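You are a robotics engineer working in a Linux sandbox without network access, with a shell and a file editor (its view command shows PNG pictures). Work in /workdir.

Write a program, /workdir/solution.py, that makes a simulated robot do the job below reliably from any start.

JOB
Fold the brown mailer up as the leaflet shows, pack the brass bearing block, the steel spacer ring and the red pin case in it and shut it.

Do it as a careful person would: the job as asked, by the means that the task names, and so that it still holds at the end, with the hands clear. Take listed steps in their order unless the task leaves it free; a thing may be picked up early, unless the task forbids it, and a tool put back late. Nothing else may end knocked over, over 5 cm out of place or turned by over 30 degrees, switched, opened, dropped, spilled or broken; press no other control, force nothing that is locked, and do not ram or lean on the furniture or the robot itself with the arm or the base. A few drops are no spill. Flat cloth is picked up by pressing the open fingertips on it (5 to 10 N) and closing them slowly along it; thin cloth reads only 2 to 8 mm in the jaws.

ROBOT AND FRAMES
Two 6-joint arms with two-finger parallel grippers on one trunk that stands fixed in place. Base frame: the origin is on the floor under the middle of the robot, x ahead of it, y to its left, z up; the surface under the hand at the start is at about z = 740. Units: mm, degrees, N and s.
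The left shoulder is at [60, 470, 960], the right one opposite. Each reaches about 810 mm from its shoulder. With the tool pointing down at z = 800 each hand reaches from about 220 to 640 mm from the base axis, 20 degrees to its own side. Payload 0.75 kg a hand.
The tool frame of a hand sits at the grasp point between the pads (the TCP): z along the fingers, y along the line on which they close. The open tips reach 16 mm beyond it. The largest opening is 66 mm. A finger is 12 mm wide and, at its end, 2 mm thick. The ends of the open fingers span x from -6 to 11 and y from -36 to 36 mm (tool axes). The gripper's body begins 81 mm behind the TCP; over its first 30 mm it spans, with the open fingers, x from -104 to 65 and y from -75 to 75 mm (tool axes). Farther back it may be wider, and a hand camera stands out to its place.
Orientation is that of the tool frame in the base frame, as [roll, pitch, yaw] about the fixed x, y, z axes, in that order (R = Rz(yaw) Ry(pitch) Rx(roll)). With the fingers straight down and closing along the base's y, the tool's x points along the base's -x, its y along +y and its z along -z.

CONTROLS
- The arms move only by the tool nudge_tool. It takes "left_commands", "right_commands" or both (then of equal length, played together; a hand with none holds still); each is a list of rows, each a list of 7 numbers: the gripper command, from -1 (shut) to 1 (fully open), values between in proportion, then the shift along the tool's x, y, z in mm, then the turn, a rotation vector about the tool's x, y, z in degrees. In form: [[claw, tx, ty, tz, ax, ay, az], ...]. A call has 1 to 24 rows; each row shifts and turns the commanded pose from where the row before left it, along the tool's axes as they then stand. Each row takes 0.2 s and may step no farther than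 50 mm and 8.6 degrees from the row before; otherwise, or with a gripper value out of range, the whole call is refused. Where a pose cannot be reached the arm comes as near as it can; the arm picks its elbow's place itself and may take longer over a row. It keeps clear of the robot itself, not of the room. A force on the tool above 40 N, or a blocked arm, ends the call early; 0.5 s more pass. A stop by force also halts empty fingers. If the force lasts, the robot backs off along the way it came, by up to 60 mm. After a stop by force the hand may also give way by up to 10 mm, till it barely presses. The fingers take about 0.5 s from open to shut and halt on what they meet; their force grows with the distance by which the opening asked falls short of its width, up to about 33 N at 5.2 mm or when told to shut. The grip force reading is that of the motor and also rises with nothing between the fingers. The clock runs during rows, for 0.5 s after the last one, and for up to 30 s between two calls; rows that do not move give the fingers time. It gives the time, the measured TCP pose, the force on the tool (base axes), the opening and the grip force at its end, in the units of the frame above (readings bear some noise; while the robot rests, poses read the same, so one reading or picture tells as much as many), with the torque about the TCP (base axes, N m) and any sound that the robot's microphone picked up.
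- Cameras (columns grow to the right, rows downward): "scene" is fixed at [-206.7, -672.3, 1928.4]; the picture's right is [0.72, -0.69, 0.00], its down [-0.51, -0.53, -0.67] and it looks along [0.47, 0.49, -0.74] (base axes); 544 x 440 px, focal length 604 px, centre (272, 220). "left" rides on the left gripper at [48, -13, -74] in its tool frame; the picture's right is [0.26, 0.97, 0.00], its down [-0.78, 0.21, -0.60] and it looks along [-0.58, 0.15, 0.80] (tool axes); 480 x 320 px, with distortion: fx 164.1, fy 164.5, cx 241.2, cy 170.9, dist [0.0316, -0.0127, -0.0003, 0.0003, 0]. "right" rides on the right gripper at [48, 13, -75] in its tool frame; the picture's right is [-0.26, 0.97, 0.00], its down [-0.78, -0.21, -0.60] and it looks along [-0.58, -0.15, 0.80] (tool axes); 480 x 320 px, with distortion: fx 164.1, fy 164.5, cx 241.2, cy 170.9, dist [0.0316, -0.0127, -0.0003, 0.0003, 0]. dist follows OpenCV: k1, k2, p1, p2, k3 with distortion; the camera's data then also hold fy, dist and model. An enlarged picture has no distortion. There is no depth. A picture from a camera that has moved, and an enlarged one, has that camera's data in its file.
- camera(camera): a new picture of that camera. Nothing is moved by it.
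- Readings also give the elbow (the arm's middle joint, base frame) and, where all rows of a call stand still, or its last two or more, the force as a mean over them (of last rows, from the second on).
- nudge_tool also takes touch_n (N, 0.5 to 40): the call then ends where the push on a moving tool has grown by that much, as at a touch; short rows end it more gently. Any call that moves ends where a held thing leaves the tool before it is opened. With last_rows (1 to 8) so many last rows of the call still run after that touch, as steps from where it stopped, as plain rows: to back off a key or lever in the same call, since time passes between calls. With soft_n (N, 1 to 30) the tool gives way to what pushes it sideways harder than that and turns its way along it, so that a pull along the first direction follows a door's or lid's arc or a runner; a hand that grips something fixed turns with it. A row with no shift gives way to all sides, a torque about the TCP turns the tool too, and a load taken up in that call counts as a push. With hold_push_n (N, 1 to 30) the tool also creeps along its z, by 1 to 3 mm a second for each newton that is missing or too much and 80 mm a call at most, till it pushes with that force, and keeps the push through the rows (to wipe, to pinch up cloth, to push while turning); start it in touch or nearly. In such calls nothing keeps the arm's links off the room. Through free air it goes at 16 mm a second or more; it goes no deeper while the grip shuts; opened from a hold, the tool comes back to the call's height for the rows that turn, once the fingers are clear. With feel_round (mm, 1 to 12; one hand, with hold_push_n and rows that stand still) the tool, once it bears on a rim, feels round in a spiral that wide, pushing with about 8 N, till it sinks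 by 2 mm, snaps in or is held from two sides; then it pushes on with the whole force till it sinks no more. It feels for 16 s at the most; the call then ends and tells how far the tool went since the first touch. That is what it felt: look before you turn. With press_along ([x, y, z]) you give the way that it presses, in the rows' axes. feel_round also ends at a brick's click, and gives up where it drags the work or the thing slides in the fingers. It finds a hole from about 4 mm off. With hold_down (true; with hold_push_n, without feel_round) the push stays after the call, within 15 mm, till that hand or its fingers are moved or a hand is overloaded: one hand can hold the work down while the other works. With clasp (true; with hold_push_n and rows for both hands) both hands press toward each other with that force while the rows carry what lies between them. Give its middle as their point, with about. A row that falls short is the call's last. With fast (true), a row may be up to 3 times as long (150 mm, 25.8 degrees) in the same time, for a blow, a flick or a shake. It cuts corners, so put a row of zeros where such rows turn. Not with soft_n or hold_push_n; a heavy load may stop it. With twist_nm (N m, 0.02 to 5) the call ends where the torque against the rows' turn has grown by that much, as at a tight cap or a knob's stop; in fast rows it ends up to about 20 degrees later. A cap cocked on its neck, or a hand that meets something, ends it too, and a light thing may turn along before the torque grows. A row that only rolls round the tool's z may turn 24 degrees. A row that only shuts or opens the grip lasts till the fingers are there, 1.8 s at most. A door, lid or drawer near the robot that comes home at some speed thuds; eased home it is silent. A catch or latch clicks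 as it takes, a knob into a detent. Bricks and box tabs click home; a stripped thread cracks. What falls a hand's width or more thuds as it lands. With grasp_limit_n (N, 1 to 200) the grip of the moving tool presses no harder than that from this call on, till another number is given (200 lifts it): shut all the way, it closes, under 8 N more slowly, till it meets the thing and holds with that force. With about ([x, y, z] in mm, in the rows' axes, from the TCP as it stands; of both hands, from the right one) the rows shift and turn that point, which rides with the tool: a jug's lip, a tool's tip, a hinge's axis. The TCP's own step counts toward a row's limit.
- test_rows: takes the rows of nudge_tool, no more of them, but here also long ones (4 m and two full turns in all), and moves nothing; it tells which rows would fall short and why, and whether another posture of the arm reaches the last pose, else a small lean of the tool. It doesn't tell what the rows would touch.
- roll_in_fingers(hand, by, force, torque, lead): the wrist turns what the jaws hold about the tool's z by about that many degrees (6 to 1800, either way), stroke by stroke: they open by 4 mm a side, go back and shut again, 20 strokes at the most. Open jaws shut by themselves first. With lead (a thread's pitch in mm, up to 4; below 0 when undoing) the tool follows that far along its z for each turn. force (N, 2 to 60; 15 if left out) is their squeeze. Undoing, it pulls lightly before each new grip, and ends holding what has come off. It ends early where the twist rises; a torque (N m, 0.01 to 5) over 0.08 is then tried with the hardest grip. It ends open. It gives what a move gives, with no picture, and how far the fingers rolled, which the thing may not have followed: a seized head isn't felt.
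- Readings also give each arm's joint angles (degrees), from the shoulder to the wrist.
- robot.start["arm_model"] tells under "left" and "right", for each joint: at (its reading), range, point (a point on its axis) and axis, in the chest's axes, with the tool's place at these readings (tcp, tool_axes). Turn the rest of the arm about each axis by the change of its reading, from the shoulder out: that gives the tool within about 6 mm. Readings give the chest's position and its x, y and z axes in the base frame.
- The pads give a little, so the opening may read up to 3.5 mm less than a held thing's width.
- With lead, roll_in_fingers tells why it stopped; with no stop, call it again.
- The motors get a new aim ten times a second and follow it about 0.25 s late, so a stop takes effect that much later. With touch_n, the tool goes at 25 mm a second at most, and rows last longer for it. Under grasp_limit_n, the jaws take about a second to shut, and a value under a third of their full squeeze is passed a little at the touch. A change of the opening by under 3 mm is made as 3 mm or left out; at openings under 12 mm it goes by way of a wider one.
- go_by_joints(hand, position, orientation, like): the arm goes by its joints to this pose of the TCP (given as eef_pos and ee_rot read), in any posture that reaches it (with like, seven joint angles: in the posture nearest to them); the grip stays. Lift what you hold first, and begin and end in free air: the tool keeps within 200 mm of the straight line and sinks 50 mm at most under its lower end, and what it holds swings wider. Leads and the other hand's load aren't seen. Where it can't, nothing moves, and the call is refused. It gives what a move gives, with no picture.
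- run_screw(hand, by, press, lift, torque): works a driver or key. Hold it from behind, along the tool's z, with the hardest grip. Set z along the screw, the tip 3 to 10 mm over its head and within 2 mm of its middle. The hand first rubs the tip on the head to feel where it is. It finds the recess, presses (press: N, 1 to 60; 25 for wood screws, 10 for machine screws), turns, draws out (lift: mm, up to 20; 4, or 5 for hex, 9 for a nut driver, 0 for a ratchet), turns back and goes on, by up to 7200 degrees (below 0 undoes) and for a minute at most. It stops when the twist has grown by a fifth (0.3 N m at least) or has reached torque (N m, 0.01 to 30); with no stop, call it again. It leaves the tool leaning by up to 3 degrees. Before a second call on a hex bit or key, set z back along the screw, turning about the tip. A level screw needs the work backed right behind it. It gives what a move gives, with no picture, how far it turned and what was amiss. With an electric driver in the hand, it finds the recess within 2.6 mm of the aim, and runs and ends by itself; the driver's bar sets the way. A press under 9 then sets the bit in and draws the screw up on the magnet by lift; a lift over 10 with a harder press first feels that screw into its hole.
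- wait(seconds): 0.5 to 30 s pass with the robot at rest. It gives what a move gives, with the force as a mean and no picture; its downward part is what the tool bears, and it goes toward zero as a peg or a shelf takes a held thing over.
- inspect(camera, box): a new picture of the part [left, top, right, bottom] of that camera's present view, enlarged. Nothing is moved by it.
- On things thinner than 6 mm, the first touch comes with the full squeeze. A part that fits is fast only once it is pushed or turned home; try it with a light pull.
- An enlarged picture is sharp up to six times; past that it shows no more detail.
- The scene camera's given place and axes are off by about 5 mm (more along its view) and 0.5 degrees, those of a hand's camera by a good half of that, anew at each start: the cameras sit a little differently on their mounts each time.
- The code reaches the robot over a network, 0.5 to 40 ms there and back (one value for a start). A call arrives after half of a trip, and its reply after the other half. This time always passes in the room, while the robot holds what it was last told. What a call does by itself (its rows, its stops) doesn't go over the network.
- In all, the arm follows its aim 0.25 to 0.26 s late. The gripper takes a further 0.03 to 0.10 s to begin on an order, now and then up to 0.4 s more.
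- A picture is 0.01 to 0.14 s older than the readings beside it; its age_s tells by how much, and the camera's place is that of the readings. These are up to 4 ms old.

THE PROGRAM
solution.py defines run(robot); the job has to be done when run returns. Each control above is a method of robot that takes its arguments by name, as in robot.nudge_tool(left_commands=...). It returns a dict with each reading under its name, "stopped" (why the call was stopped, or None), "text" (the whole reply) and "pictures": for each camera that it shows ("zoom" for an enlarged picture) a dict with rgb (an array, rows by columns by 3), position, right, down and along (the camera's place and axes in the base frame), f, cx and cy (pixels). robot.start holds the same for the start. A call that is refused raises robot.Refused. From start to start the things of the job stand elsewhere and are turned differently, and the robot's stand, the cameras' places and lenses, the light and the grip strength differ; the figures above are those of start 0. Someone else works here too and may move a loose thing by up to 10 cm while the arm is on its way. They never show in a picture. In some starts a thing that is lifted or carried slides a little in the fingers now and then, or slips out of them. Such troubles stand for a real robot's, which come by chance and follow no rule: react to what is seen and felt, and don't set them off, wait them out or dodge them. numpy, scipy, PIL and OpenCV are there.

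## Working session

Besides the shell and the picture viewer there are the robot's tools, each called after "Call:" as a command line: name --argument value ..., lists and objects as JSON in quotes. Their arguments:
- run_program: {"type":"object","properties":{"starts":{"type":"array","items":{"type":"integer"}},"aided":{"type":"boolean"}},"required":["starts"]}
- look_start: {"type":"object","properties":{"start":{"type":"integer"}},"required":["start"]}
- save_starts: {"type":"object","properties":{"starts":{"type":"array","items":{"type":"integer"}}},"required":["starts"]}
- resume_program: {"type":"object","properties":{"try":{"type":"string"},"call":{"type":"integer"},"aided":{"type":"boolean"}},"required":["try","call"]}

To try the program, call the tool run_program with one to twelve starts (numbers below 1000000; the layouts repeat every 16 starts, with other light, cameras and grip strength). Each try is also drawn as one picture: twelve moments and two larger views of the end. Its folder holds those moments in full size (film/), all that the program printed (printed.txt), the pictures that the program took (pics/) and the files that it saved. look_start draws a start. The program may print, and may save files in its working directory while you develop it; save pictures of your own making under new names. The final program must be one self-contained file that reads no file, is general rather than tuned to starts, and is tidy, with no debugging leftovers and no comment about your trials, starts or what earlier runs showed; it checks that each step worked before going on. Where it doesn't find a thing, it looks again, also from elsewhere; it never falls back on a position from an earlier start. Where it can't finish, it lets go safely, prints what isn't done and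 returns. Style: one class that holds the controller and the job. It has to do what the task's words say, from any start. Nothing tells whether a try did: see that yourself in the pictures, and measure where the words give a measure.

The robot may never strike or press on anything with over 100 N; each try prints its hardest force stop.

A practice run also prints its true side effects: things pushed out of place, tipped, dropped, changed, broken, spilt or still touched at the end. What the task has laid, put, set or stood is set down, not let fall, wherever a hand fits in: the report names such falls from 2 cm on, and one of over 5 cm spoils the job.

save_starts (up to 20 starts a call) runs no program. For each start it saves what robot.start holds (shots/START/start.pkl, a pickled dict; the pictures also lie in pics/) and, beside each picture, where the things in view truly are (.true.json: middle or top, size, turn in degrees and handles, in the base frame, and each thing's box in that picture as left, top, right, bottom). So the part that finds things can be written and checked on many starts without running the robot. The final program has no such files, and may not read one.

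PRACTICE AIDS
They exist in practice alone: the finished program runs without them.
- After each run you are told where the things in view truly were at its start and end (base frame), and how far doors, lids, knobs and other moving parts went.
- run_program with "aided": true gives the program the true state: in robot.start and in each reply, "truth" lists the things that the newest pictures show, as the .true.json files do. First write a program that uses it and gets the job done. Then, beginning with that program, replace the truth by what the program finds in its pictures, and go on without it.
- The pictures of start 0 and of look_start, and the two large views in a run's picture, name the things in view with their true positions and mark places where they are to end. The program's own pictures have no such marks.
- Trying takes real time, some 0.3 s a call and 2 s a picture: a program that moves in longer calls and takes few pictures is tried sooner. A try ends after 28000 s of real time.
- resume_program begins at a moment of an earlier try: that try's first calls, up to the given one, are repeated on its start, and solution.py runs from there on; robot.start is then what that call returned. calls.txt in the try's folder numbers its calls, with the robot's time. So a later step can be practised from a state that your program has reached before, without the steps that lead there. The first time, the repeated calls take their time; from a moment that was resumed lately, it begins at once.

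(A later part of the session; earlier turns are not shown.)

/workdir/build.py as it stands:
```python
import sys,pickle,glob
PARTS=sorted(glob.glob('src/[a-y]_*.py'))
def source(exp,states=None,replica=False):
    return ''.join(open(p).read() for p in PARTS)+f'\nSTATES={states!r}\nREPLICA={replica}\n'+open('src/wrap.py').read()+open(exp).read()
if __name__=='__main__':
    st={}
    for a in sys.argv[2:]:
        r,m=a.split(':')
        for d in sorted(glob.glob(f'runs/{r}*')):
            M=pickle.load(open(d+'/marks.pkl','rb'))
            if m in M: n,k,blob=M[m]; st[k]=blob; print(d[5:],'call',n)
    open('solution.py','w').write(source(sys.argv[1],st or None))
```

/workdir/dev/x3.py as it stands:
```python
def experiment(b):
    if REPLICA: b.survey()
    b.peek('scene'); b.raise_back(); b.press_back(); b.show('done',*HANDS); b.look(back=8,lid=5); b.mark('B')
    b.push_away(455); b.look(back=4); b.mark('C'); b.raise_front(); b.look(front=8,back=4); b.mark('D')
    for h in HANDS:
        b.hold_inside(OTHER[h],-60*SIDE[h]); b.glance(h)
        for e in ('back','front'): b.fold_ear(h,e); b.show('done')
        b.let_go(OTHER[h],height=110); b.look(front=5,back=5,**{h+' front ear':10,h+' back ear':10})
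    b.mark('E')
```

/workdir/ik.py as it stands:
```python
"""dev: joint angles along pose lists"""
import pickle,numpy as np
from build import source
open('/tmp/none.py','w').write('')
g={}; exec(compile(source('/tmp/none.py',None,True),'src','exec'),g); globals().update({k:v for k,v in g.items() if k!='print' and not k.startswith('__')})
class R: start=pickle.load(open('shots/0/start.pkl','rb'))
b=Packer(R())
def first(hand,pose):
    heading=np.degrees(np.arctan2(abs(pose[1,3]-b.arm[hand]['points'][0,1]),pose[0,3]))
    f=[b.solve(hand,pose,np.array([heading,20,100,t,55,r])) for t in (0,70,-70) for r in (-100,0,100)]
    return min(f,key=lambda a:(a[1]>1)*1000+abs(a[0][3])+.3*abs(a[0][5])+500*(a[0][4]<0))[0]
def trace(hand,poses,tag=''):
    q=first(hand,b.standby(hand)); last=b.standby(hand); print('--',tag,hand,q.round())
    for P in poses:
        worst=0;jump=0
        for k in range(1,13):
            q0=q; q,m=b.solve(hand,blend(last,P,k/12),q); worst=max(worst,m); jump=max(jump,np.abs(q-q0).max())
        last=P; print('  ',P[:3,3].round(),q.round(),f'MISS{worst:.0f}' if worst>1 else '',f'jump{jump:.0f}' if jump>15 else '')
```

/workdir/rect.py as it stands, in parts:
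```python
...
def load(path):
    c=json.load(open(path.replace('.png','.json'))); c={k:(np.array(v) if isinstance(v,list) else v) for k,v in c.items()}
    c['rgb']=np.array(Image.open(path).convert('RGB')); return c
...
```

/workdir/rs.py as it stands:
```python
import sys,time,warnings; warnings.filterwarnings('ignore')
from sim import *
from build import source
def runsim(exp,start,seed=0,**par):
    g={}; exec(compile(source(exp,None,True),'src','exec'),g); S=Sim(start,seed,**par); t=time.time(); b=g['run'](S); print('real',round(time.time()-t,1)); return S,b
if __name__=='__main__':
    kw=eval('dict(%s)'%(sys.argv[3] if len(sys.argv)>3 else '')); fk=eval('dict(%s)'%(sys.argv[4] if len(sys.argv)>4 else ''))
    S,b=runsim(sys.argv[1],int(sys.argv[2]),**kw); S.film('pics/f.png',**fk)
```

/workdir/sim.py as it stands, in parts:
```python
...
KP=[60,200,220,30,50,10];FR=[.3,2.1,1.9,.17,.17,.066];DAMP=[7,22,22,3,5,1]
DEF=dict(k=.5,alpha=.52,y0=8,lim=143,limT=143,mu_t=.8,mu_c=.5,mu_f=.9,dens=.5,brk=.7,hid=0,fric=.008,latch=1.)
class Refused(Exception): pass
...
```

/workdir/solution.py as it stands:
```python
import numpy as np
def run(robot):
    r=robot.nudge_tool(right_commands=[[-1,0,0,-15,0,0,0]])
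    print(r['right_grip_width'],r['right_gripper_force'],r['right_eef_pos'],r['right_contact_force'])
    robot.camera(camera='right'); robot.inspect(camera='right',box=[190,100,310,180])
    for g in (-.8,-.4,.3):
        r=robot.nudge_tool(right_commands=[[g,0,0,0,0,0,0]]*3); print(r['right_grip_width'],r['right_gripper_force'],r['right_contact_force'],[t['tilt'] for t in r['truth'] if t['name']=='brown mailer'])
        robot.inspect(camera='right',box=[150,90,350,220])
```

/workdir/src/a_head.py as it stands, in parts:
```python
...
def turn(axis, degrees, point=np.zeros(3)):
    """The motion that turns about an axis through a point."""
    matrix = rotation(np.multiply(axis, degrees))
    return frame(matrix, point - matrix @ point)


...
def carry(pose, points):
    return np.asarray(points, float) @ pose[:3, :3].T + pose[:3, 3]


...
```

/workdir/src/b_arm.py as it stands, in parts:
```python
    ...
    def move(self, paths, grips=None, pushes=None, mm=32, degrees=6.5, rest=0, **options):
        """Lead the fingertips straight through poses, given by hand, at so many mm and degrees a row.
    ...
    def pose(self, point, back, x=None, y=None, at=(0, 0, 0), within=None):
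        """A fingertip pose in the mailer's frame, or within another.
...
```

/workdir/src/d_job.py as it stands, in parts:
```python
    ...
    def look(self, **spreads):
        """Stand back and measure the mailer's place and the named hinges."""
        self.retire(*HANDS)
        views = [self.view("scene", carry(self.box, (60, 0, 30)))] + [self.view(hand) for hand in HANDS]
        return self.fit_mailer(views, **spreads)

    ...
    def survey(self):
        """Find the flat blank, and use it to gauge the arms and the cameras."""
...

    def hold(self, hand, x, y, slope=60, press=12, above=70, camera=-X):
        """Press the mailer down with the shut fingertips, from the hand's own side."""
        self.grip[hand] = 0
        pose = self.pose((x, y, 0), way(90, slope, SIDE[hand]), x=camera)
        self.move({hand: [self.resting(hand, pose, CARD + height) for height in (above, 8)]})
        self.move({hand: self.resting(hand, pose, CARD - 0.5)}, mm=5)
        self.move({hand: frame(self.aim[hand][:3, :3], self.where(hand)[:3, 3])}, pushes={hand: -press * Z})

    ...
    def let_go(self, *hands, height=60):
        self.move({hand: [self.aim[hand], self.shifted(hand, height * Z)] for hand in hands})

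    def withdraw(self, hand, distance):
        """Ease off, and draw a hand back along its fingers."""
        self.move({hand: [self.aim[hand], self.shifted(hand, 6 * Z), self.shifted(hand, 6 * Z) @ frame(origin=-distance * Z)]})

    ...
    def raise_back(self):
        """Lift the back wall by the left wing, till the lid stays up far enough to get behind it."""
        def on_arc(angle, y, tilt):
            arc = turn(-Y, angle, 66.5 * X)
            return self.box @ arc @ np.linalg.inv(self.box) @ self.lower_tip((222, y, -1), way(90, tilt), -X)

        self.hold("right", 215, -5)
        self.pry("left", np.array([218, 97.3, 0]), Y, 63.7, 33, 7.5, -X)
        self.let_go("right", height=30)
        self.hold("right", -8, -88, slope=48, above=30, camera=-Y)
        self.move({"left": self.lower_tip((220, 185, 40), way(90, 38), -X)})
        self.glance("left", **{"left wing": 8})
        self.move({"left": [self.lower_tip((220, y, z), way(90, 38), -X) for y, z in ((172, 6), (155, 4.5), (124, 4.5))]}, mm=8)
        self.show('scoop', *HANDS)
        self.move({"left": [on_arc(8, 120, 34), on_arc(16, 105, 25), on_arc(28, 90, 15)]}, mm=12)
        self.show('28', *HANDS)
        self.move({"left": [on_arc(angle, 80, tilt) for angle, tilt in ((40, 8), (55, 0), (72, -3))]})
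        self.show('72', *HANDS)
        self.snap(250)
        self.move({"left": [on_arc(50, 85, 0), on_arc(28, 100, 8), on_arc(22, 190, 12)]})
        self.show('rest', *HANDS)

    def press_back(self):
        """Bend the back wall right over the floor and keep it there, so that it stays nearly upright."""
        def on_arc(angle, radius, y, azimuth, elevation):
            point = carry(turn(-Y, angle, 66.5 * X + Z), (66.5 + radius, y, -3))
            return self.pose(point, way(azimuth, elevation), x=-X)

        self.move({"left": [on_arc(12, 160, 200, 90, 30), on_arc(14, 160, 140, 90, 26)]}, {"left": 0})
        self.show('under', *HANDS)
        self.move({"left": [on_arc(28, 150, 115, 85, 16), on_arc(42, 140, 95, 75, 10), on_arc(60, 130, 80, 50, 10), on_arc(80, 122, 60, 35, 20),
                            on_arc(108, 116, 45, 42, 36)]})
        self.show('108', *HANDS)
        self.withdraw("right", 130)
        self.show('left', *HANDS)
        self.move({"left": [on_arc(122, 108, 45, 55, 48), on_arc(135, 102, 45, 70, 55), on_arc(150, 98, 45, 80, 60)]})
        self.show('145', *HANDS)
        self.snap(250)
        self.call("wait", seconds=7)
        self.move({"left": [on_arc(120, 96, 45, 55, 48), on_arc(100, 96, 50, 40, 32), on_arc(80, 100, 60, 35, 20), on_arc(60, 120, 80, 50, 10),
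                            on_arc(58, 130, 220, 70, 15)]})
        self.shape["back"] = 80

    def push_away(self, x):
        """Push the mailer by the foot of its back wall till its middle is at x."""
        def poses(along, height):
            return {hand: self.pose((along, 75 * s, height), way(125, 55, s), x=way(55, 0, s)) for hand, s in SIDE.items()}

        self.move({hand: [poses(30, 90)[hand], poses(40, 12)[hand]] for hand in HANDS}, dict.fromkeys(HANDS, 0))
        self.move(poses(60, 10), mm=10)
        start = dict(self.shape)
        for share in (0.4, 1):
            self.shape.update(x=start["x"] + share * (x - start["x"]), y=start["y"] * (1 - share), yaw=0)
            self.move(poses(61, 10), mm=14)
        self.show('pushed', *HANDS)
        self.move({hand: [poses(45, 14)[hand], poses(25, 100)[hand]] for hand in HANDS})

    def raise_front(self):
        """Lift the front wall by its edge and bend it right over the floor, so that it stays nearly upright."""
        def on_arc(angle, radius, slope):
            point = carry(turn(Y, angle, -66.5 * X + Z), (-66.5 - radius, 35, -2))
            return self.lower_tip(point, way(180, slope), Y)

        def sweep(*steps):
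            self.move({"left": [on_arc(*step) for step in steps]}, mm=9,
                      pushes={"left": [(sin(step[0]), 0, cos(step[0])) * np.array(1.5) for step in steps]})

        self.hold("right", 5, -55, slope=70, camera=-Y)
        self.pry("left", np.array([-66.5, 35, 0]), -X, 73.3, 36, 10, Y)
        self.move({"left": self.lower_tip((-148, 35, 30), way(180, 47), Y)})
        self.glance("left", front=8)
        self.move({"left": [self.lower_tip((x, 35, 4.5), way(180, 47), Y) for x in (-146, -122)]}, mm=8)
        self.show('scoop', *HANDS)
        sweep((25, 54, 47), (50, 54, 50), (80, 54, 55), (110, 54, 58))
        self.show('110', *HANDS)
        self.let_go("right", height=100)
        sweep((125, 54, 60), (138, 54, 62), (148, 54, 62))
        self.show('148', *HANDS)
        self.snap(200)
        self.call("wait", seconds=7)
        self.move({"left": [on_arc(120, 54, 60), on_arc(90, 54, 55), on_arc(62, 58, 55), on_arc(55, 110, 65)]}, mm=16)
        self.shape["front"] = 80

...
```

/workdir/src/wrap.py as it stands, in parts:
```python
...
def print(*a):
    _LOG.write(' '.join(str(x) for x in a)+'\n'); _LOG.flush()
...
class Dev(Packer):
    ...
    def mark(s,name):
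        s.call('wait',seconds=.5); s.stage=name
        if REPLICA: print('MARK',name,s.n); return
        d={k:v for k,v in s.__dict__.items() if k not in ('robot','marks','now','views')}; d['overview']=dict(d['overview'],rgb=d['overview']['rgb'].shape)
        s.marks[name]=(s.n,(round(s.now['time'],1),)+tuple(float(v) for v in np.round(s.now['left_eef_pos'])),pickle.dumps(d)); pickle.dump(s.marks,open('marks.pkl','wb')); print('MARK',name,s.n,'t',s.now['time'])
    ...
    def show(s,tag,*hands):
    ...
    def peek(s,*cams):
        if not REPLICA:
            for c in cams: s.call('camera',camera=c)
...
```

```bash
cd /workdir && sed -i 's/dens=\.5,/dens=.3,/' sim.py && python3 - <<'E'
from ik import *
for az,el in ((160,62),(160,75),(140,80),(180,70),(100,70)):
  for cam in (-Y,Y):
    P=[]
    b.shape.update(x=285,y=0,yaw=0); P+= [b.pose((30,85,90),way(az,el),x=cam), b.pose((61,85,10),way(az,el),x=cam)]
    b.shape.update(x=455); P+=[b.pose((61,85,10),way(az,el),x=cam),b.pose((25,85,100),way(az,el),x=cam)]
    b.shape.update(x=285)
    trace('left',P,f'{az} {el} {cam}')
E
```

```text
-- 160 62 [-0. -1. -0.] left [ 17.  -8. 125.  34.  58. -90.]
   [315.  85. 830.] [ 65.  20. 112. -37.  33. 175.] MISS21 jump69
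   [346.  85. 750.] [ 61.  33. 109. -50.  24. 175.] MISS54 
   [516.  85. 750.] [ 44.  47.  79. -23.  29. 149.] MISS43 
   [480.  85. 840.] [ 47.  33.  86. -21.  37. 149.]  
-- 160 62 [0. 1. 0.] left [ 17.  -8. 125.  34.  58. -90.]
   [315.  85. 830.] [ 66.  21. 111. -37.  34.   2.]  
   [346.  85. 750.] [ 62.  34. 108. -49.  24.  12.]  
   [516.  85. 750.] [ 44.  48.  78. -23.  30. -30.]  
   [480.  85. 840.] [ 47.  34.  85. -21.  38. -31.]  
-- 160 75 [-0. -1. -0.] left [ 17.  -8. 125.  34.  58. -90.]
   [315.  85. 830.] [ 61.  23. 103. -14.  44. 159.]  jump33
   [346.  85. 750.] [ 57.  35. 100. -16.  34. 159.]  
   [516.  85. 750.] [ 42.  53.  64.  -7.  49. 135.]  
   [480.  85. 840.] [ 45.  39.  71.  -7.  56. 137.]  
-- 160 75 [0. 1. 0.] left [ 17.  -8. 125.  34.  58. -90.]
   [315.  85. 830.] [ 61.  24. 101. -14.  44. -20.]  
   [346.  85. 750.] [ 58.  36.  99. -16.  34. -20.]  
   [516.  85. 750.] [ 42.  54.  62.  -7.  50. -44.]  
   [480.  85. 840.] [ 45.  40.  70.  -8.  57. -42.]  
-- 140 80 [-0. -1. -0.] left [ 17.  -8. 125.  34.  58. -90.]
   [315.  85. 830.] [ 58.  24. 100.  -4.  46. 150.]  jump28
   [346.  85. 750.] [ 54.  36.  98.  -4.  37. 147.]  
   [516.  85. 750.] [ 40.  56.  57.   0.  57. 129.]  
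   [480.  85. 840.] [ 42.  42.  66.  -0.  62. 132.]  
-- 140 80 [0. 1. 0.] left [ 17.  -8. 125.  34.  58. -90.]
   [315.  85. 830.] [ 58.  24.  99.  -4.  47. -30.]  
   [346.  85. 750.] [ 55.  36.  97.  -4.  38. -33.]  
   [516.  85. 750.] [ 40.  56.  56.  -0.  58. -50.]  
   [480.  85. 840.] [ 43.  43.  64.  -1.  63. -47.]  
-- 180 70 [-0. -1. -0.] left [ 17.  -8. 125.  34.  58. -90.]
   [315.  85. 830.] [ 65.  25. 101. -24.  48. 170.]  jump49
   [346.  85. 750.] [ 61.  36.  99. -29.  38. 173.]  
   [516.  85. 750.] [ 45.  53.  65. -19.  49. 146.]  
   [480.  85. 840.] [ 48.  40.  72. -18.  56. 146.]  
-- 180 70 [0. 1. 0.] left [ 17.  -8. 125.  34.  58. -90.]
   [315.  85. 830.] [ 65.  25. 100. -24.  49. -10.]  
   [346.  85. 750.] [ 61.  37.  98. -28.  39.  -7.]  
   [516.  85. 750.] [ 45.  54.  63. -19.  50. -34.]  
   [480.  85. 840.] [ 48.  40.  71. -18.  57. -34.]  
-- 100 70 [-0. -1. -0.] left [ 17.  -8. 125.  34.  58. -90.]
   [315.  85. 830.] [ 52.  20. 109.  17.  34. 129.]  jump20
   [346.  85. 750.] [ 49.  33. 105.  24.  26. 118.]  
   [516.  85. 750.] [ 35.  53.  65.  19.  49. 114.]  
   [480.  85. 840.] [ 37.  39.  74.  17.  54. 118.]  
-- 100 70 [0. 1. 0.] left [ 17.  -8. 125.  34.  58. -90.]
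   [315.  85. 830.] [ 52.  21. 108.  16.  35. -50.]  
   [346.  85. 750.] [ 49.  34. 104.  23.  27. -61.]  
   [516.  85. 750.] [ 35.  53.  64.  18.  50. -66.]  
   [480.  85. 840.] [ 38.  39.  73.  16.  54. -61.]  
```

```bash
cd /workdir && python3 - <<'E'
s=open('src/d_job.py').read()
a=s.index('    def push_away'); b=s.index('    def raise_front')
s=s[:a]+'''    def push_away(self, x):
        """Push the mailer by the foot of its back wall till its middle is at x."""
        def at(along, height, across=0):
            return self.pose((along, across, height), way(180, 52), x=-X)

        self.move({"left": [at(20, 130, 120), at(30, 60), at(45, 12)]}, {"left": 66})
        self.move({"left": at(64, 10)}, mm=10)
        start = dict(self.shape)
        for share in (0.4, 1):
            self.shape.update(x=start["x"] + share * (x - start["x"]), y=start["y"] * (1 - share), yaw=0)
            self.move({"left": at(66, 10)}, mm=14)
        self.show('pushed', 'left')
        self.move({"left": [at(45, 14), at(10, 110), at(0, 140, 130)]})

'''+s[b:]
open('src/d_job.py','w').write(s)
E
python3 rs.py dev/x3.py 0 "at=(285,0,0)" "az=230,el=25,half=300,calls=(20,90),n=16" 2>&1 | cut -c1-220 | tail -n +7
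```

```text
 17 28        l[197 88 102] e[8.1 7.2 0.5] f[14 -3 -7] q[24 44 99 109 60 -84] r[-6 -87  6] e[-1.2 -3.9 -5.5] f[-5 -7 9] q[48 31 125 108 28 -144] box(1,-0,-0) B21 lid7 lw15
        l_fing1>lw:2.3 r_fing1>floor:8.6 r_fing-1>floor:8.2
 18 72        l[100 91 164] e[16.8 9.7 5.7] f[12 0 -6] q[27 36 116 114 80 -137] r[-6 -87  7] e[-1.1 -3.9 -5.4] f[-5 -7 9] q[48 31 125 108 28 -144] box(1,-0,-1) tilt2 B63 lid8 lw14 rfe2 rbe-2 rO2
        l_fing1>lw:8.7 r_fing1>floor:8.4 r_fing-1>floor:8.1 l_fing1>lid:13.0
 19 rest      l[200 182 91] e[1.6 -0.8 3.3] f[12 -3 -8] q[11 46 102 97 73 -80] r[-6 -88  6] e[-1.2 -4. -6. ] f[-5 -6 9] q[48 31 125 108 27 -144] box(1,-1,-1) B20 lw13
        l_fing1>lid:4.7 l_fing1>lw:2.5 r_fing1>floor:6.3 r_fing-1>floor:6.1
 20 under     l[223 140 35] e[-0.1 -0.2 -1.1] f[-14  5  7] q[17 52 86 84 60 -43] r[-6 -88  6] e[-1.2 -4. -6. ] f[-5 -6 9] q[48 31 125 108 27 -144] box(1,-1,-1) B20 lw13
        r_fing1>floor:1.8 r_fing-1>floor:1.8
 21 108       l[56 57 118] e[21.8 11.6 5. ] f[18 -6 -1] q[36 42 80 54 78 1] r[-6 -87  6] e[-1.5 -4. -6. ] f[-5 -6 9] q[48 31 125 107 27 -144] box(-0,-1,-0) B94 lid10 lw13 rbe-12 rw-42
        r_fing1>floor:6.0 r_fing-1>floor:6.7 l_fing-1>lw:1.7 l_fing1>lid:9.6 l_fing1>lw:1.3 r_rail>rbe:1.4 r_rail>rw:4.6 l_fing-1>lid:5.4
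 22 left      l[37 45 117] e[2.6 0.4 4.1] f[11 -8 -1] q[38 42 80 54 78 1] r[-3 -169 119] e[1.1 1.8 4.8] f[8 8 -6] q[35 5 137 75 35 -118] box(-61,-23,19) B68 lid3 lw13 rw-13
        l_fing-1>lid:4.4 r_rail>rw:3.4 r_rail>rbe:1.4 r_fing1>floor:5.2 r_fing-1>floor:6.0 l_fing1>lid:1.6 l_rail>tuck:0.3
 23 145       l[-11 45 57] e[5.1 0. 3.3] f[9 -9 -5] q[54 27 110 47 29 14] r[-3 -169 120] e[1.1 1.6 5.1] f[8 8 -7] q[35 4 137 75 35 -118] box(-85,-26,25) B88 lid5 lbe-3 lw3 rw-13
        l_rail>tuck:0.4 l_cam>tuck:0.5 l_cam>lid:2.0
 25 done      l[140 219 112] e[1.5 -0.7 2.6] f[13 -2 -6] q[7 43 96 71 87 -46] r[-4 -169 120] e[1. 1.6 5.1] f[8 8 -7] q[35 4 137 75 35 -118] box(-91,-34,24) B37 lw12 rw-13
        l_cam>lid:1.9 l_rail>lid:0.5 l_rail>tuck:0.7
MARK B 27
STOPPED force 46 in row 22
Traceback (most recent call last):
  File "src", line 816, in run
  File "src", line 823, in experiment
  File "src", line 695, in push_away
  File "src", line 267, in move
Trouble: a move was stopped: force 46 in row 22

time 68.3099999999793
real 9.0
```

```bash
cd /workdir && python3 - <<'E'
import json,glob,pickle,numpy as np
for k in range(16):
    tr={t['name']:t for c in ('scene','left','right') for t in json.load(open(f'shots/{k}/pics/000_{c}.true.json'))['things']}
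    st=pickle.load(open(f'shots/{k}/start.pkl','rb'))
    print(k,[ (n[:9],np.round(t['centre'][:2]).astype(int).tolist(),round(t.get('yaw',0))) for n,t in tr.items() if not n.startswith('brown mailer ') and 'centre' in t], st['chest position'])
print([n for n in tr]); print(tr['brown mailer'])
E
python3 - <<'E'
s=open('/workdir/src/d_job.py').read()
s=s.replace('def hold(self, hand, x, y, slope=60, press=12, above=70, camera=-X):','def hold(self, hand, x, y, slope=60, press=12, above=70, camera=-X, azimuth=90):')
s=s.replace('way(90, slope, SIDE[hand]), x=camera)','way(azimuth, slope, SIDE[hand]), x=camera)')
s=s.replace('self.hold("right", -8, -88, slope=48, above=30, camera=-Y)','self.hold("right", 14, -92, slope=48, above=30, camera=-Z, azimuth=125)')
open('/workdir/src/d_job.py','w').write(s)
E
cd /workdir; python3 rs.py dev/x3.py 0 "at=(298,0,0)" "az=230,el=25,half=300,calls=(20,90),n=16" 2>&1 | cut -c1-220 | tail -n +9
```

```text
0 [('brown mai', [324, 143], -124), ('brass bea', [541, -389], 105), ('steel spa', [658, 450], 159), ('red pin c', [645, 238], -63)] [-0.0, -0.1, 959.9]
1 [('brown mai', [312, -20], -117), ('brass bea', [464, -342], 156), ('steel spa', [529, 169], 120), ('red pin c', [362, 301], -96)] [0.0, 0.1, 960.0]
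2 [('brown mai', [292, -37], -118), ('brass bea', [581, -330], 175), ('steel spa', [439, 245], -135), ('red pin c', [506, 344], 64)] [0.2, -0.0, 959.8]
3 [('brown mai', [302, -67], -84), ('brass bea', [427, -286], -148), ('steel spa', [440, 223], -63), ('red pin c', [658, 313], 143)] [0.0, 0.0, 960.2]
4 [('brown mai', [270, 2], -77), ('brass bea', [349, -355], 102), ('steel spa', [420, 278], -100), ('red pin c', [428, 399], 162)] [-0.2, 0.0, 960.2]
5 [('brown mai', [300, 20], -103), ('brass bea', [579, -313], -106), ('steel spa', [508, 331], 115), ('red pin c', [579, 226], 107)] [0.0, -0.0, 960.1]
6 [('brown mai', [290, 65], -74), ('brass bea', [598, -228], -108), ('steel spa', [516, 303], 52), ('red pin c', [330, 385], -169)] [0.1, -0.2, 960.0]
7 [('brown mai', [273, -67], -94), ('brass bea', [398, -409], -21), ('steel spa', [375, 348], 83), ('red pin c', [524, 370], -155)] [-0.2, -0.1, 960.1]
8 [('brown mai', [288, 120], -124), ('brass bea', [440, -244], -80), ('steel spa', [519, 308], -100), ('red pin c', [529, 464], -14)] [-0.0, -0.0, 960.0]
9 [('brown mai', [239, 14], -99), ('brass bea', [422, -299], -86), ('steel spa', [438, 245], 109), ('red pin c', [574, 275], 143)] [-0.0, 0.1, 960.0]
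10 [('brown mai', [310, 34], -126), ('brass bea', [580, -323], 9), ('steel spa', [387, 333], 88), ('red pin c', [594, 329], -83)] [-0.1, 0.0, 960.0]
11 [('brown mai', [305, 45], -92), ('brass bea', [540, -294], -170), ('steel spa', [427, 271], 80), ('red pin c', [559, 289], 139)] [-0.1, 0.1, 960.2]
12 [('brown mai', [288, 14], -64), ('brass bea', [637, -364], 38), ('steel spa', [700, 220], 75), ('red pin c', [548, 296], 180)] [0.0, -0.1, 959.9]
13 [('brown mai', [296, 87], -106), ('brass bea', [647, -284], 22), ('steel spa', [267, 323], -50), ('red pin c', [517, 284], 82)] [-0.2, 0.0, 960.1]
14 [('brown mai', [320, -9], -92), ('brass bea', [547, -320], 101), ('steel spa', [512, 187], -93), ('red pin c', [531, 311], 82)] [-0.2, 0.0, 959.9]
15 [('brown mai', [274, 1], -114), ('brass bea', [569, -214], -145), ('steel spa', [520, 371], -120), ('red pin c', [541, 213], -148)] [0.1, 0.0, 959.9]
['brown mailer', 'brass bearing block', 'brown mailer inside', 'steel spacer ring', 'red pin case', 'brown mailer right back ear', 'brown mailer back wall', 'brown mailer left inner wall', 'brown mailer right lid wing', 'brown mailer lid', 'brown mailer right outer wall', 'brown mailer left wall top', 'brown mailer right wall top', 'brown mailer left outer wall', 'brown mailer right inner wall', 'brown mailer left back ear']
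{'name': 'brown mailer', 'centre': [274.0, 1.0, 741.0], 'size': [216.0, 133.0, 3.0], 'yaw': -114.0, 'tilt': 0, 'foot_top_z': [740.0, 743.0], 'box': [228, -16, 390, 75]}
 18 72        l[92 86 162] e[8.9 4.1 3.8] f[12 -3 -7] q[27 38 113 113 79 -136] r[9 -87  8] e[-2.1 -5.9 -6.8] f[5 -8 11] q[56 30 127 175 17 -173] box(-9,-18,-4) tilt3 B48 lid8 lw64 rfe2 rO3
        r_rail>margin:8.8 l_fing1>lw:2.0 r_fing1>floor:4.7 r_fing-1>floor:2.3
 19 rest      l[200 182 92] e[1.6 -0.8 3.4] f[12 -3 -8] q[10 47 98 96 73 -78] r[9 -87  8] e[-2.1 -6. -6.9] f[5 -8 11] q[56 30 127 175 17 -173] box(-12,-26,-4) B14 lw28
        r_rail>margin:8.6 l_fing1>lw:1.6 r_fing1>floor:2.4
 20 under     l[223 140 35] e[-0.1 -0.2 -1.2] f[-14  5  7] q[16 54 82 82 61 -41] r[9 -87  8] e[-2.1 -6. -6.9] f[5 -8 11] q[56 30 127 175 17 -173] box(-12,-26,-4) B14 lw28
        r_rail>margin:8.2
STOPPED force 41 in row 13
Traceback (most recent call last):
  File "src", line 816, in run
  File "src", line 822, in experiment
  File "src", line 677, in press_back
  File "src", line 267, in move
Trouble: a move was stopped: force 41 in row 13

time 43.81500000000163
real 5.4
```

```bash
cd /workdir && python3 - <<'E'
s=open('/workdir/src/d_job.py').read()
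s=s.replace('def hold(self, hand, x, y, slope=60, press=12, above=70, camera=-X, azimuth=90):','def hold(self, hand, x, y, slope=60, press=12, above=70, camera=-X, opening=0):')
s=s.replace('way(azimuth, slope, SIDE[hand]), x=camera)','way(90, slope, SIDE[hand]), x=camera)')
s=s.replace('''        self.grip[hand] = 0
        pose = self.pose((x, y, 0)''','''        self.grip[hand] = opening
        pose = self.pose((x, y, 0)''')
s=s.replace('self.hold("right", 14, -92, slope=48, above=30, camera=-Z, azimuth=125)','self.hold("right", -12, -60, slope=48, above=30)')
s=s.replace('''        self.move({"left": [on_arc(12, 160, 200, 90, 30)''','''        self.let_go("right", height=25)
        self.hold("right", -2, -168, slope=52, press=8, above=25, camera=-Y, opening=60)
        self.move({"left": [on_arc(12, 160, 200, 90, 30)''')
s=s.replace('''        self.withdraw("right", 130)
        self.show('left', *HANDS)
''','')
s=s.replace('''        self.shape["back"] = 80
''','''        self.let_go("right")
        self.shape["back"] = 80
''')
open('/workdir/src/d_job.py','w').write(s)
E
cd /workdir; python3 rs.py dev/x3.py 0 "at=(285,0,0)" "az=230,el=25,half=300,calls=(20,90),n=16" 2>&1 | cut -c1-220 | tail -n +9
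```

```text
 18 72        l[100 92 160] e[17.2 10.7 1.8] f[12 0 -8] q[26 37 116 114 79 -137] r[-8 -60  3] e[-0.3 -5.6 -7.5] f[-5 -7 9] q[51 34 120 106 25 -50] box(3,-2,-2) B64 lid8 lw13 rw-8
        l_fing1>lw:7.4 r_fing1>floor:8.0 l_fing1>lid:7.9 r_bracket>rw:1.2
 19 rest      l[200 182 91] e[1.6 -0.8 3.3] f[12 -3 -8] q[11 46 102 97 73 -80] r[-8 -60  3] e[-0.4 -5.6 -7.5] f[-5 -7 9] q[51 34 120 106 25 -50] box(3,-2,-2) B20 lw13
        l_fing1>lid:5.9 l_fing1>lw:3.3 r_bracket>rw:1.2 r_fing1>floor:8.3
 24 under     l[223 140 35] e[-0.1 -0.2 -1.1] f[-14  5  7] q[17 52 86 84 60 -43] r[-2 -170  6] e[-0.9 -4.7 -4. ] f[-8 -7 7] q[38 26 135 101 29 -148] box(3,-2,-2) B20 lw12
        r_fing1>floor:6.9 r_fing1>rO:0.1 r_fing-1>rO:0.8
 25 108       l[39 47 114] e[4.8 2.4 1.9] f[14 -9 -4] q[38 42 80 54 78 1] r[-2 -169  6] e[-1.5 -4. -3.9] f[-7 -6 7] q[38 26 135 101 29 -148] box(-55,-16,13) tilt2 B71 lid3 lw13
        r_fing-1>rO:8.0 l_fing-1>lw:1.5 r_fing1>rO:1.6 l_fing1>lw:2.1 l_fing1>lid:5.8
 26 145       l[-11 45 57] e[4.9 -0.1 4. ] f[9 -9 -4] q[54 27 110 47 29 14] r[-2 -170  6] e[-1.6 -4. -4. ] f[-7 -6 7] q[38 26 135 101 29 -148] box(-76,-26,21) B96 lid3 lw13 rw-6
        l_fing1>lid:1.1 r_fing1>rO:3.6 r_fing-1>rO:2.9 l_cam>lid:4.0 l_cam>tuck:1.0 r_bracket>rw:2.4
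 29 done      l[140 219 112] e[1.4 -0.5 2.6] f[14 -2 -6] q[7 43 96 71 87 -46] r[ 2 -163  75] e[2.3 2.8 5.6] f[6 6 -8] q[38 13 135 80 30 -124] box(-78,-27,22) B41 lw12 rw-2
        l_cam>lid:1.2 r_bracket>rw:0.5 r_fing1>rO:2.1 r_fing-1>rO:0.6 l_rail>tuck:0.5
MARK B 31
STOPPED force 53 in row 22
Traceback (most recent call last):
  File "src", line 817, in run
  File "src", line 824, in experiment
  File "src", line 696, in push_away
  File "src", line 267, in move
Trouble: a move was stopped: force 53 in row 22

time 72.59999999995914
real 9.8
```

```bash
cd /workdir && python3 - <<'E'
s=open('/workdir/src/d_job.py').read()
s=s.replace('self.hold("right", -12, -60, slope=48, above=30)','self.hold("right", -14, -96, slope=44, above=30)')
s=s.replace('''        self.let_go("right", height=25)
        self.hold("right", -2, -168, slope=52, press=8, above=25, camera=-Y, opening=60)
''','')
s=s.replace('''        self.show('108', *HANDS)
''','''        self.show('108', *HANDS)
        self.withdraw("right", 130)
        self.show('left', *HANDS)
''')
s=s.replace('''        self.let_go("right")
        self.shape["back"] = 80
''','''        self.shape["back"] = 80
''')
open('/workdir/src/d_job.py','w').write(s)
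E
cd /workdir; python3 rs.py dev/x3.py 0 "at=(285,0,0)" "az=270,el=15,half=300,calls=(20,25),n=12" 2>&1 | cut -c1-220 | tail -n +9
```

```text
 18 72        l[98 90 163] e[14.8 8.2 5.2] f[12 -1 -6] q[27 36 116 114 80 -137] r[-12 -95  4] e[-1.5 -4.1 -6.2] f[-5 -6 8] q[46 33 128 116 33 -65] box(2,-1,-1) tilt2 B64 lid6 lw13 rfe2 rbe-3 rO2
        l_fing1>lw:1.8 r_fing1>floor:12.4 l_fing1>lid:3.8
 19 rest      l[200 182 91] e[1.6 -0.8 3.3] f[12 -3 -8] q[11 46 102 97 73 -80] r[-12 -95  3] e[-1.6 -4.2 -6.6] f[-5 -5 8] q[46 33 128 116 33 -65] box(2,-1,-1) B20 lw13
        l_fing1>lid:3.9 l_fing1>lw:1.6 r_fing1>floor:12.3
 20 under     l[223 140 35] e[-0.1 -0.2 -1.1] f[-14  5  7] q[17 52 86 84 60 -43] r[-12 -95  3] e[-1.7 -4.2 -6.6] f[-5 -5 8] q[46 33 128 116 33 -65] box(2,-1,-1) B20 lw13
        r_fing1>floor:6.8
 21 108       l[42 47 115] e[7.1 2.5 2.3] f[15 -9 -4] q[38 42 80 54 78 1] r[-12 -95  3] e[-1.8 -4.1 -6.6] f[-4 -5 8] q[46 33 128 116 33 -65] box(1,-1,-1) B105 lid2 lw13 rw-2
        r_fing1>floor:14.1 l_fing-1>lw:1.7 l_fing1>lw:2.2 l_fing1>lid:5.6 l_fing-1>lid:1.5 r_rail>rw:0.7
 22 left      l[38 45 116] e[4. 0.4 3.4] f[13 -9 -3] q[38 42 80 54 78 1] r[-9 -182 111] e[1.4 2. 4.7] f[8 7 -8] q[31 6 141 85 39 -43] box(-9,-4,2) B100 lid3 lw13
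        l_fing-1>lid:2.2 r_rail>rw:1.3 r_fing1>floor:7.3
 23 145       l[-10 43 63] e[6.7 -2.  9.4] f[8 -7 1] q[54 26 110 47 30 14] r[-9 -183 111] e[1.3 1.8 5. ] f[9 8 -8] q[31 6 141 85 39 -43] box(-10,-5,2) B139 lid3 lbe-11 lw7 rbe-11
        l_fing-1>lid:4.8
 25 done      l[140 219 112] e[1.5 -0.7 2.6] f[13 -2 -6] q[7 43 96 71 87 -46] r[-9 -183 111] e[1.3 1.8 5. ] f[8 7 -8] q[31 6 141 85 39 -43] box(-18,-2,4) B72 lw13
        l_fing-1>lid:4.8 l_fing1>lid:0.3
MARK B 27
 31 pushed    l[67 0 8] e[0.6 0.2 -1.6] f[-19 26  5] q[55 65 47 -40 51 76] box(-183,-2,3) lw12
        l_wrist>margin:28.0 l_fing-1>B:0.4 l_fing1>B:1.6
MARK C 34
STOPPED force 47 in row 13
Traceback (most recent call last):
  File "src", line 816, in run
  File "src", line 823, in experiment
  File "src", line 715, in raise_front
  File "src", line 604, in pry
  File "src", line 267, in move
Trouble: a move was stopped: force 47 in row 13

time 86.02499999989605
real 11.0
```

View /workdir/pics/f.png

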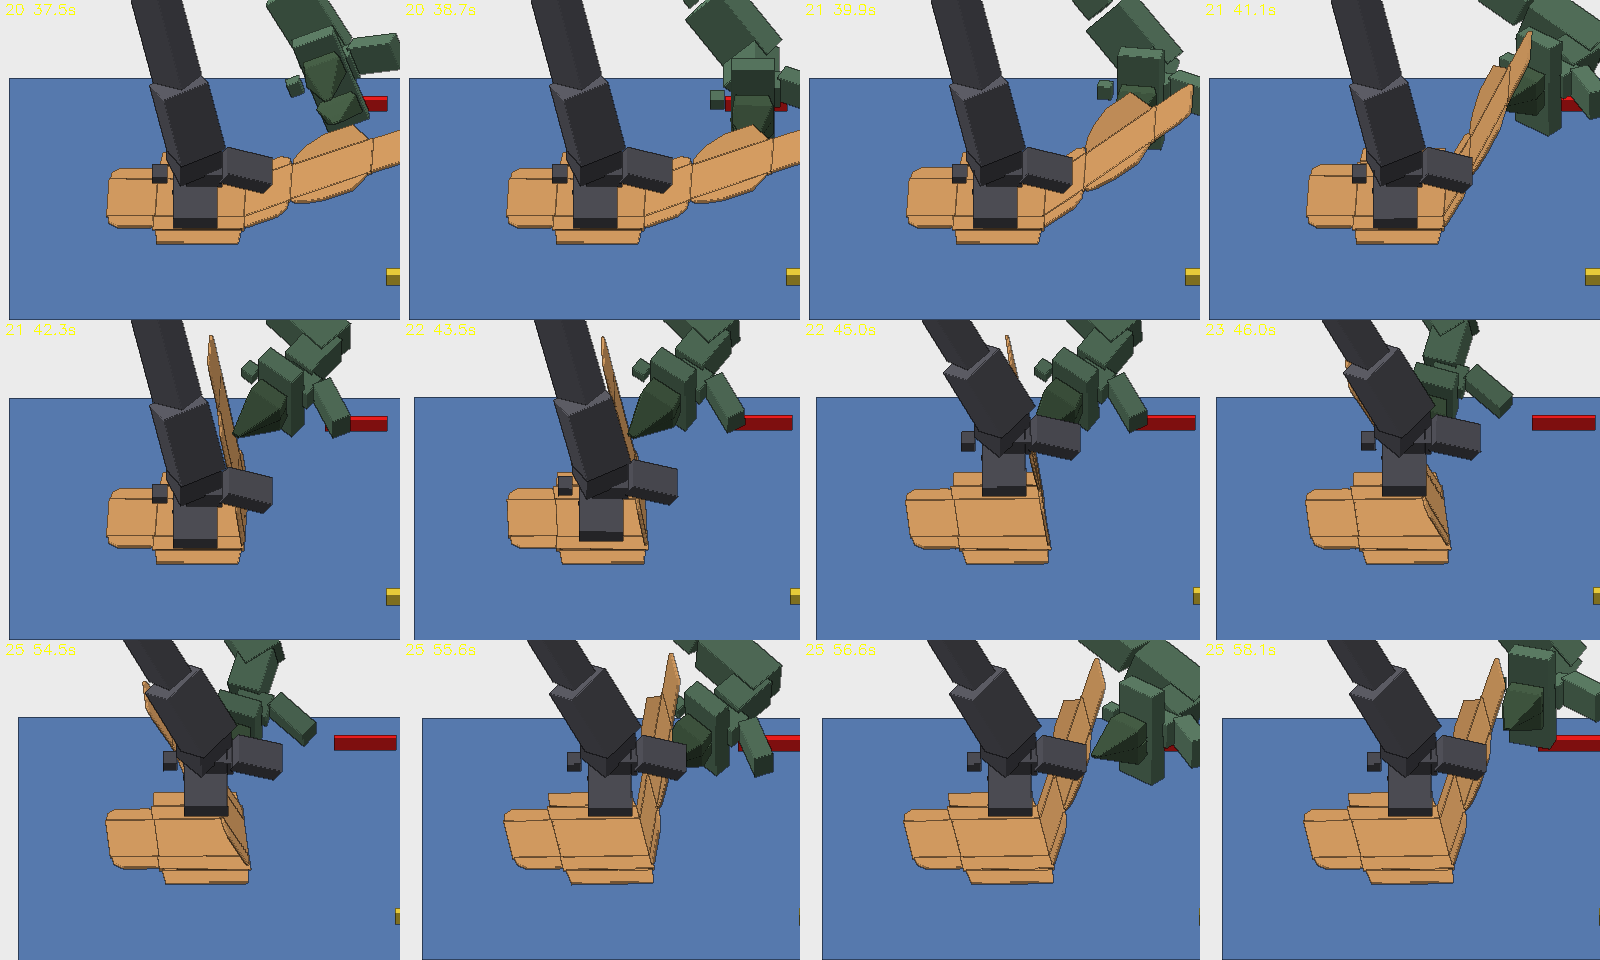

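```bash
cd /workdir; python3 rs.py dev/x3.py 0 "at=(285,0,0)" "az=270,el=10,half=300,calls=(28,31),n=8" 2>&1 | cut -c1-220 | tail -n 1
```

```text
real 11.0
```

View /workdir/pics/f.png

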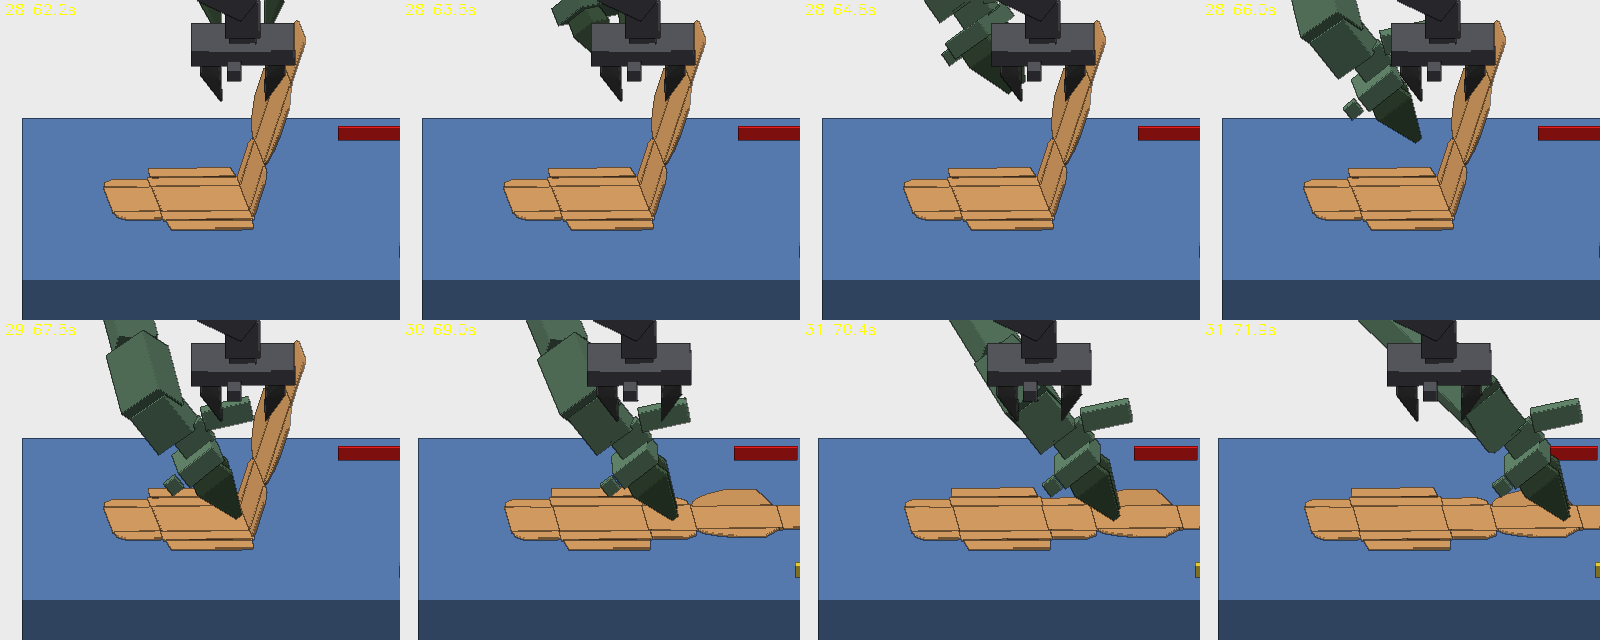

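```bash
cd /workdir && sed -i 's/dens=\.3,/dens=.2,/; s/brk=\.7,/brk=.8,/' sim.py && python3 - <<'E'
s=open('/workdir/src/d_job.py').read()
s=s.replace('''way(180, 52), x=-X)''','''way(180, 56), x=-X)''')
s=s.replace('''[at(20, 130, 120), at(30, 60), at(45, 12)]''','''[at(45, 130, 120), at(50, 60), at(52, 11)]''')
s=s.replace('''        self.move({"left": at(64, 10)}, mm=10)
''','''        self.move({"left": at(66, 12)}, mm=5)
''')
s=s.replace('''self.move({"left": at(66, 10)}, mm=14)''','''self.move({"left": at(66, 12 + 6 * share)}, mm=12)''')
s=s.replace('[at(45, 14), at(10, 110)','[at(45, 20), at(10, 110)')
open('/workdir/src/d_job.py','w').write(s)
E
cd /workdir; python3 rs.py dev/x3.py 0 "at=(295,0,0)" "az=270,el=15,half=300,calls=(28,60),n=12" 2>&1 | cut -c1-220 | tail -n +15
```

```text
STOPPED force 40 in row 13
Traceback (most recent call last):
  File "src", line 816, in run
  File "src", line 822, in experiment
  File "src", line 677, in press_back
  File "src", line 267, in move
Trouble: a move was stopped: force 40 in row 13

time 42.19500000000157
real 6.1
Traceback (most recent call last):
  File "/workdir/rs.py", line 8, in <module>
    S,b=runsim(sys.argv[1],int(sys.argv[2]),**kw); S.film('pics/f.png',**fk)
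                                                   ~~~~~~^^^^^^^^^^^^^^^^^^^
  File "/workdir/sim.py", line 203, in film
    ims=[s.draw(f,**kw) for f in F]; ims+=[ims[0]*0]*(-len(ims)%cols)
                                           ~~~^^^
IndexError: list index out of range
```

```bash
cd /workdir && cat > t.py <<'E'
from ik import *
def on_arc(angle, radius, y, azimuth, elevation):
    point = carry(turn(-Y, angle, 66.5 * X + Z), (66.5 + radius, y, -3))
    return b.pose(point, way(azimuth, elevation), x=-X)
for x in (285,300):
    b.shape.update(x=x,y=0,yaw=0)
    trace('left',[on_arc(*a) for a in ((12,160,200,90,30),(14,160,140,90,26),(28,150,115,85,16),(42,140,95,75,10),(60,130,80,50,10),(80,122,60,35,20),(108,116,45,42,36),(122,108,45,55,48),(135,102,45,70,55),(150,98,45,80,60))])
    trace('left',[on_arc(*a) for a in ((12,160,200,90,30),(14,160,140,90,26),(28,150,115,85,16),(42,140,95,75,8),(60,130,80,58,5),(80,122,65,48,8),(108,116,55,48,28),(122,108,45,55,45),(135,102,45,70,55),(150,98,45,80,60))])
E
python3 t.py
```

```text
--  left [ 17.  -8. 125.  34.  58. -90.]
   [509. 200. 770.] [ 10.  50.  91.  77.  61. -44.]  
   [508. 140. 776.] [ 17.  52.  87.  84.  60. -43.]  
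   [486. 115. 808.] [ 18.  53.  87.  89.  69. -46.]  
   [458.  95. 832.] [ 20.  55.  82.  87.  79. -43.]  
   [420.  80. 852.] [ 25.  62.  59.  73.  98. -26.]  
   [377.  60. 860.] [ 31.  61.  52.  62. 102.  -5.]  
   [319.  45. 853.] [38. 42. 80. 55. 78.  1.]  
   [298.  45. 835.] [44. 32. 96. 52. 57.  4.]  
   [282.  45. 816.] [ 49.  27. 106.  51.  40.   7.]  
   [269.  45. 793.] [ 54.  27. 110.  47.  29.  14.]  
--  left [ 17.  -8. 125.  34.  58. -90.]
   [509. 200. 770.] [ 10.  50.  91.  77.  61. -44.]  
   [508. 140. 776.] [ 17.  52.  87.  84.  60. -43.]  
   [486. 115. 808.] [ 18.  53.  87.  89.  69. -46.]  
   [458.  95. 832.] [ 20.  56.  81.  88.  81. -44.]  
   [420.  80. 852.] [ 24.  59.  70.  81.  93. -37.]  
   [377.  65. 860.] [ 28.  57.  70.  75.  96. -32.]  
   [319.  55. 853.] [ 35.  42.  88.  64.  77. -15.]  
   [298.  45. 835.] [43. 33. 97. 55. 58. -0.]  
   [282.  45. 816.] [ 49.  27. 106.  51.  40.   7.]  
   [269.  45. 793.] [ 54.  27. 110.  47.  29.  14.]  
--  left [ 17.  -8. 125.  34.  58. -90.]
   [524. 200. 770.] [ 10.  51.  86.  75.  62. -41.]  
   [523. 140. 776.] [ 16.  54.  82.  82.  61. -41.]  
   [501. 115. 808.] [ 18.  55.  82.  88.  70. -43.]  
   [473.  95. 832.] [ 20.  57.  77.  86.  80. -40.]  
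   [435.  80. 852.] [ 24.  65.  53.  73.  99. -23.]  
   [392.  60. 860.] [ 31.  65.  44.  62. 105.  -1.]  
   [334.  45. 853.] [37. 45. 76. 54. 80.  2.]  
   [313.  45. 835.] [42. 34. 93. 51. 59.  5.]  
   [297.  45. 816.] [ 48.  29. 104.  50.  42.   7.]  
   [284.  45. 793.] [ 52.  28. 108.  46.  31.  14.]  
--  left [ 17.  -8. 125.  34.  58. -90.]
   [524. 200. 770.] [ 10.  51.  86.  75.  62. -41.]  
   [523. 140. 776.] [ 16.  54.  82.  82.  61. -41.]  
   [501. 115. 808.] [ 18.  55.  82.  88.  70. -43.]  
   [473.  95. 832.] [ 20.  58.  77.  87.  81. -42.]  
   [435.  80. 852.] [ 23.  62.  65.  81.  94. -34.]  
   [392.  65. 860.] [ 27.  60.  64.  75.  97. -29.]  
   [334.  55. 853.] [ 34.  44.  84.  63.  79. -14.]  
   [313.  45. 835.] [41. 35. 93. 54. 60.  1.]  
   [297.  45. 816.] [ 48.  29. 104.  50.  42.   7.]  
   [284.  45. 793.] [ 52.  28. 108.  46.  31.  14.]  
```

```bash
cd /workdir && python3 - <<'E'
s=open('/workdir/src/d_job.py').read()
s=s.replace('''on_arc(42, 140, 95, 75, 10), on_arc(60, 130, 80, 50, 10), on_arc(80, 122, 60, 35, 20),
                            on_arc(108, 116, 45, 42, 36)]''','''on_arc(42, 140, 95, 75, 8), on_arc(60, 130, 80, 58, 5), on_arc(80, 122, 65, 48, 8),
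                            on_arc(112, 116, 50, 48, 32)]''')
s=s.replace('''on_arc(100, 96, 50, 40, 32), on_arc(80, 100, 60, 35, 20), on_arc(60, 120, 80, 50, 10),''','''on_arc(100, 96, 50, 48, 26), on_arc(80, 100, 65, 48, 10), on_arc(60, 120, 80, 58, 5),''')
open('/workdir/src/d_job.py','w').write(s)
E
cd /workdir; python3 rs.py dev/x3.py 0 "at=(295,0,0)" "az=270,el=15,half=300,calls=(28,60),n=12" 2>&1 | cut -c1-220 | tail -n +15
```

```text
 21 108       l[40 55 113] e[13.  5.1 3.2] f[16 -7 -4] q[35 41 86 61 75 -10] r[-12 -95  3] e[-2.1 -3.9 -6.8] f[-5 -5 9] q[45 33 127 113 33 -63] box(1,-1,-1) B106 lw12 rw-4
        r_fing1>floor:12.6 l_fing-1>lw:1.6 l_fing1>lw:1.4 l_fing1>lid:4.6 l_fing-1>lid:3.1 r_rail>rw:1.8
 22 left      l[29 49 113] e[2.6 -0.8 3.1] f[12 -8 -3] q[36 41 86 61 75 -10] r[-8 -182 111] e[1.4 2. 4.8] f[9 7 -7] q[30 7 139 84 39 -42] box(-103,-30,17) B63 lw12
        l_fing-1>lid:2.6 r_rail>rw:1.5 r_fing1>floor:4.8 l_fing1>lid:1.2 l_rail>tuck:0.2
 23 145       l[-13 45 56] e[3.3 -0.3 2.8] f[9 -9 -5] q[53 28 108 46 31 14] r[-8 -182 112] e[1.3 1.8 5.1] f[9 7 -8] q[30 7 139 84 39 -42] box(-119,-32,20) B80 lid3 lbe-5 lw10
        l_rail>tuck:0.3 l_cam>lid:0.9
 25 done      l[140 219 112] e[1.5 -0.7 2.7] f[14 -2 -6] q[7 45 94 71 87 -45] r[-8 -182 112] e[1.3 1.8 5.1] f[9 7 -7] q[30 7 139 84 39 -42] box(-123,-34,20) B46 lw12
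        l_cam>lid:0.7 l_rail>tuck:0.3
MARK B 27
STOPPED force 47 in row 21
Traceback (most recent call last):
  File "src", line 816, in run
  File "src", line 823, in experiment
  File "src", line 695, in push_away
  File "src", line 267, in move
Trouble: a move was stopped: force 47 in row 21

time 66.31499999998867
real 8.7
```

```bash
cd /workdir && cat > dev/x5.py <<'E'
def experiment(b):
    if REPLICA: b.survey()
    b.peek('scene'); b.raise_back(); b.mark('R'); b.press_back(); b.show('done',*HANDS); b.look(back=8,lid=5); b.mark('B')
E
python3 build.py dev/x5.py 016:A
```

```text
016_start0 call 49
```

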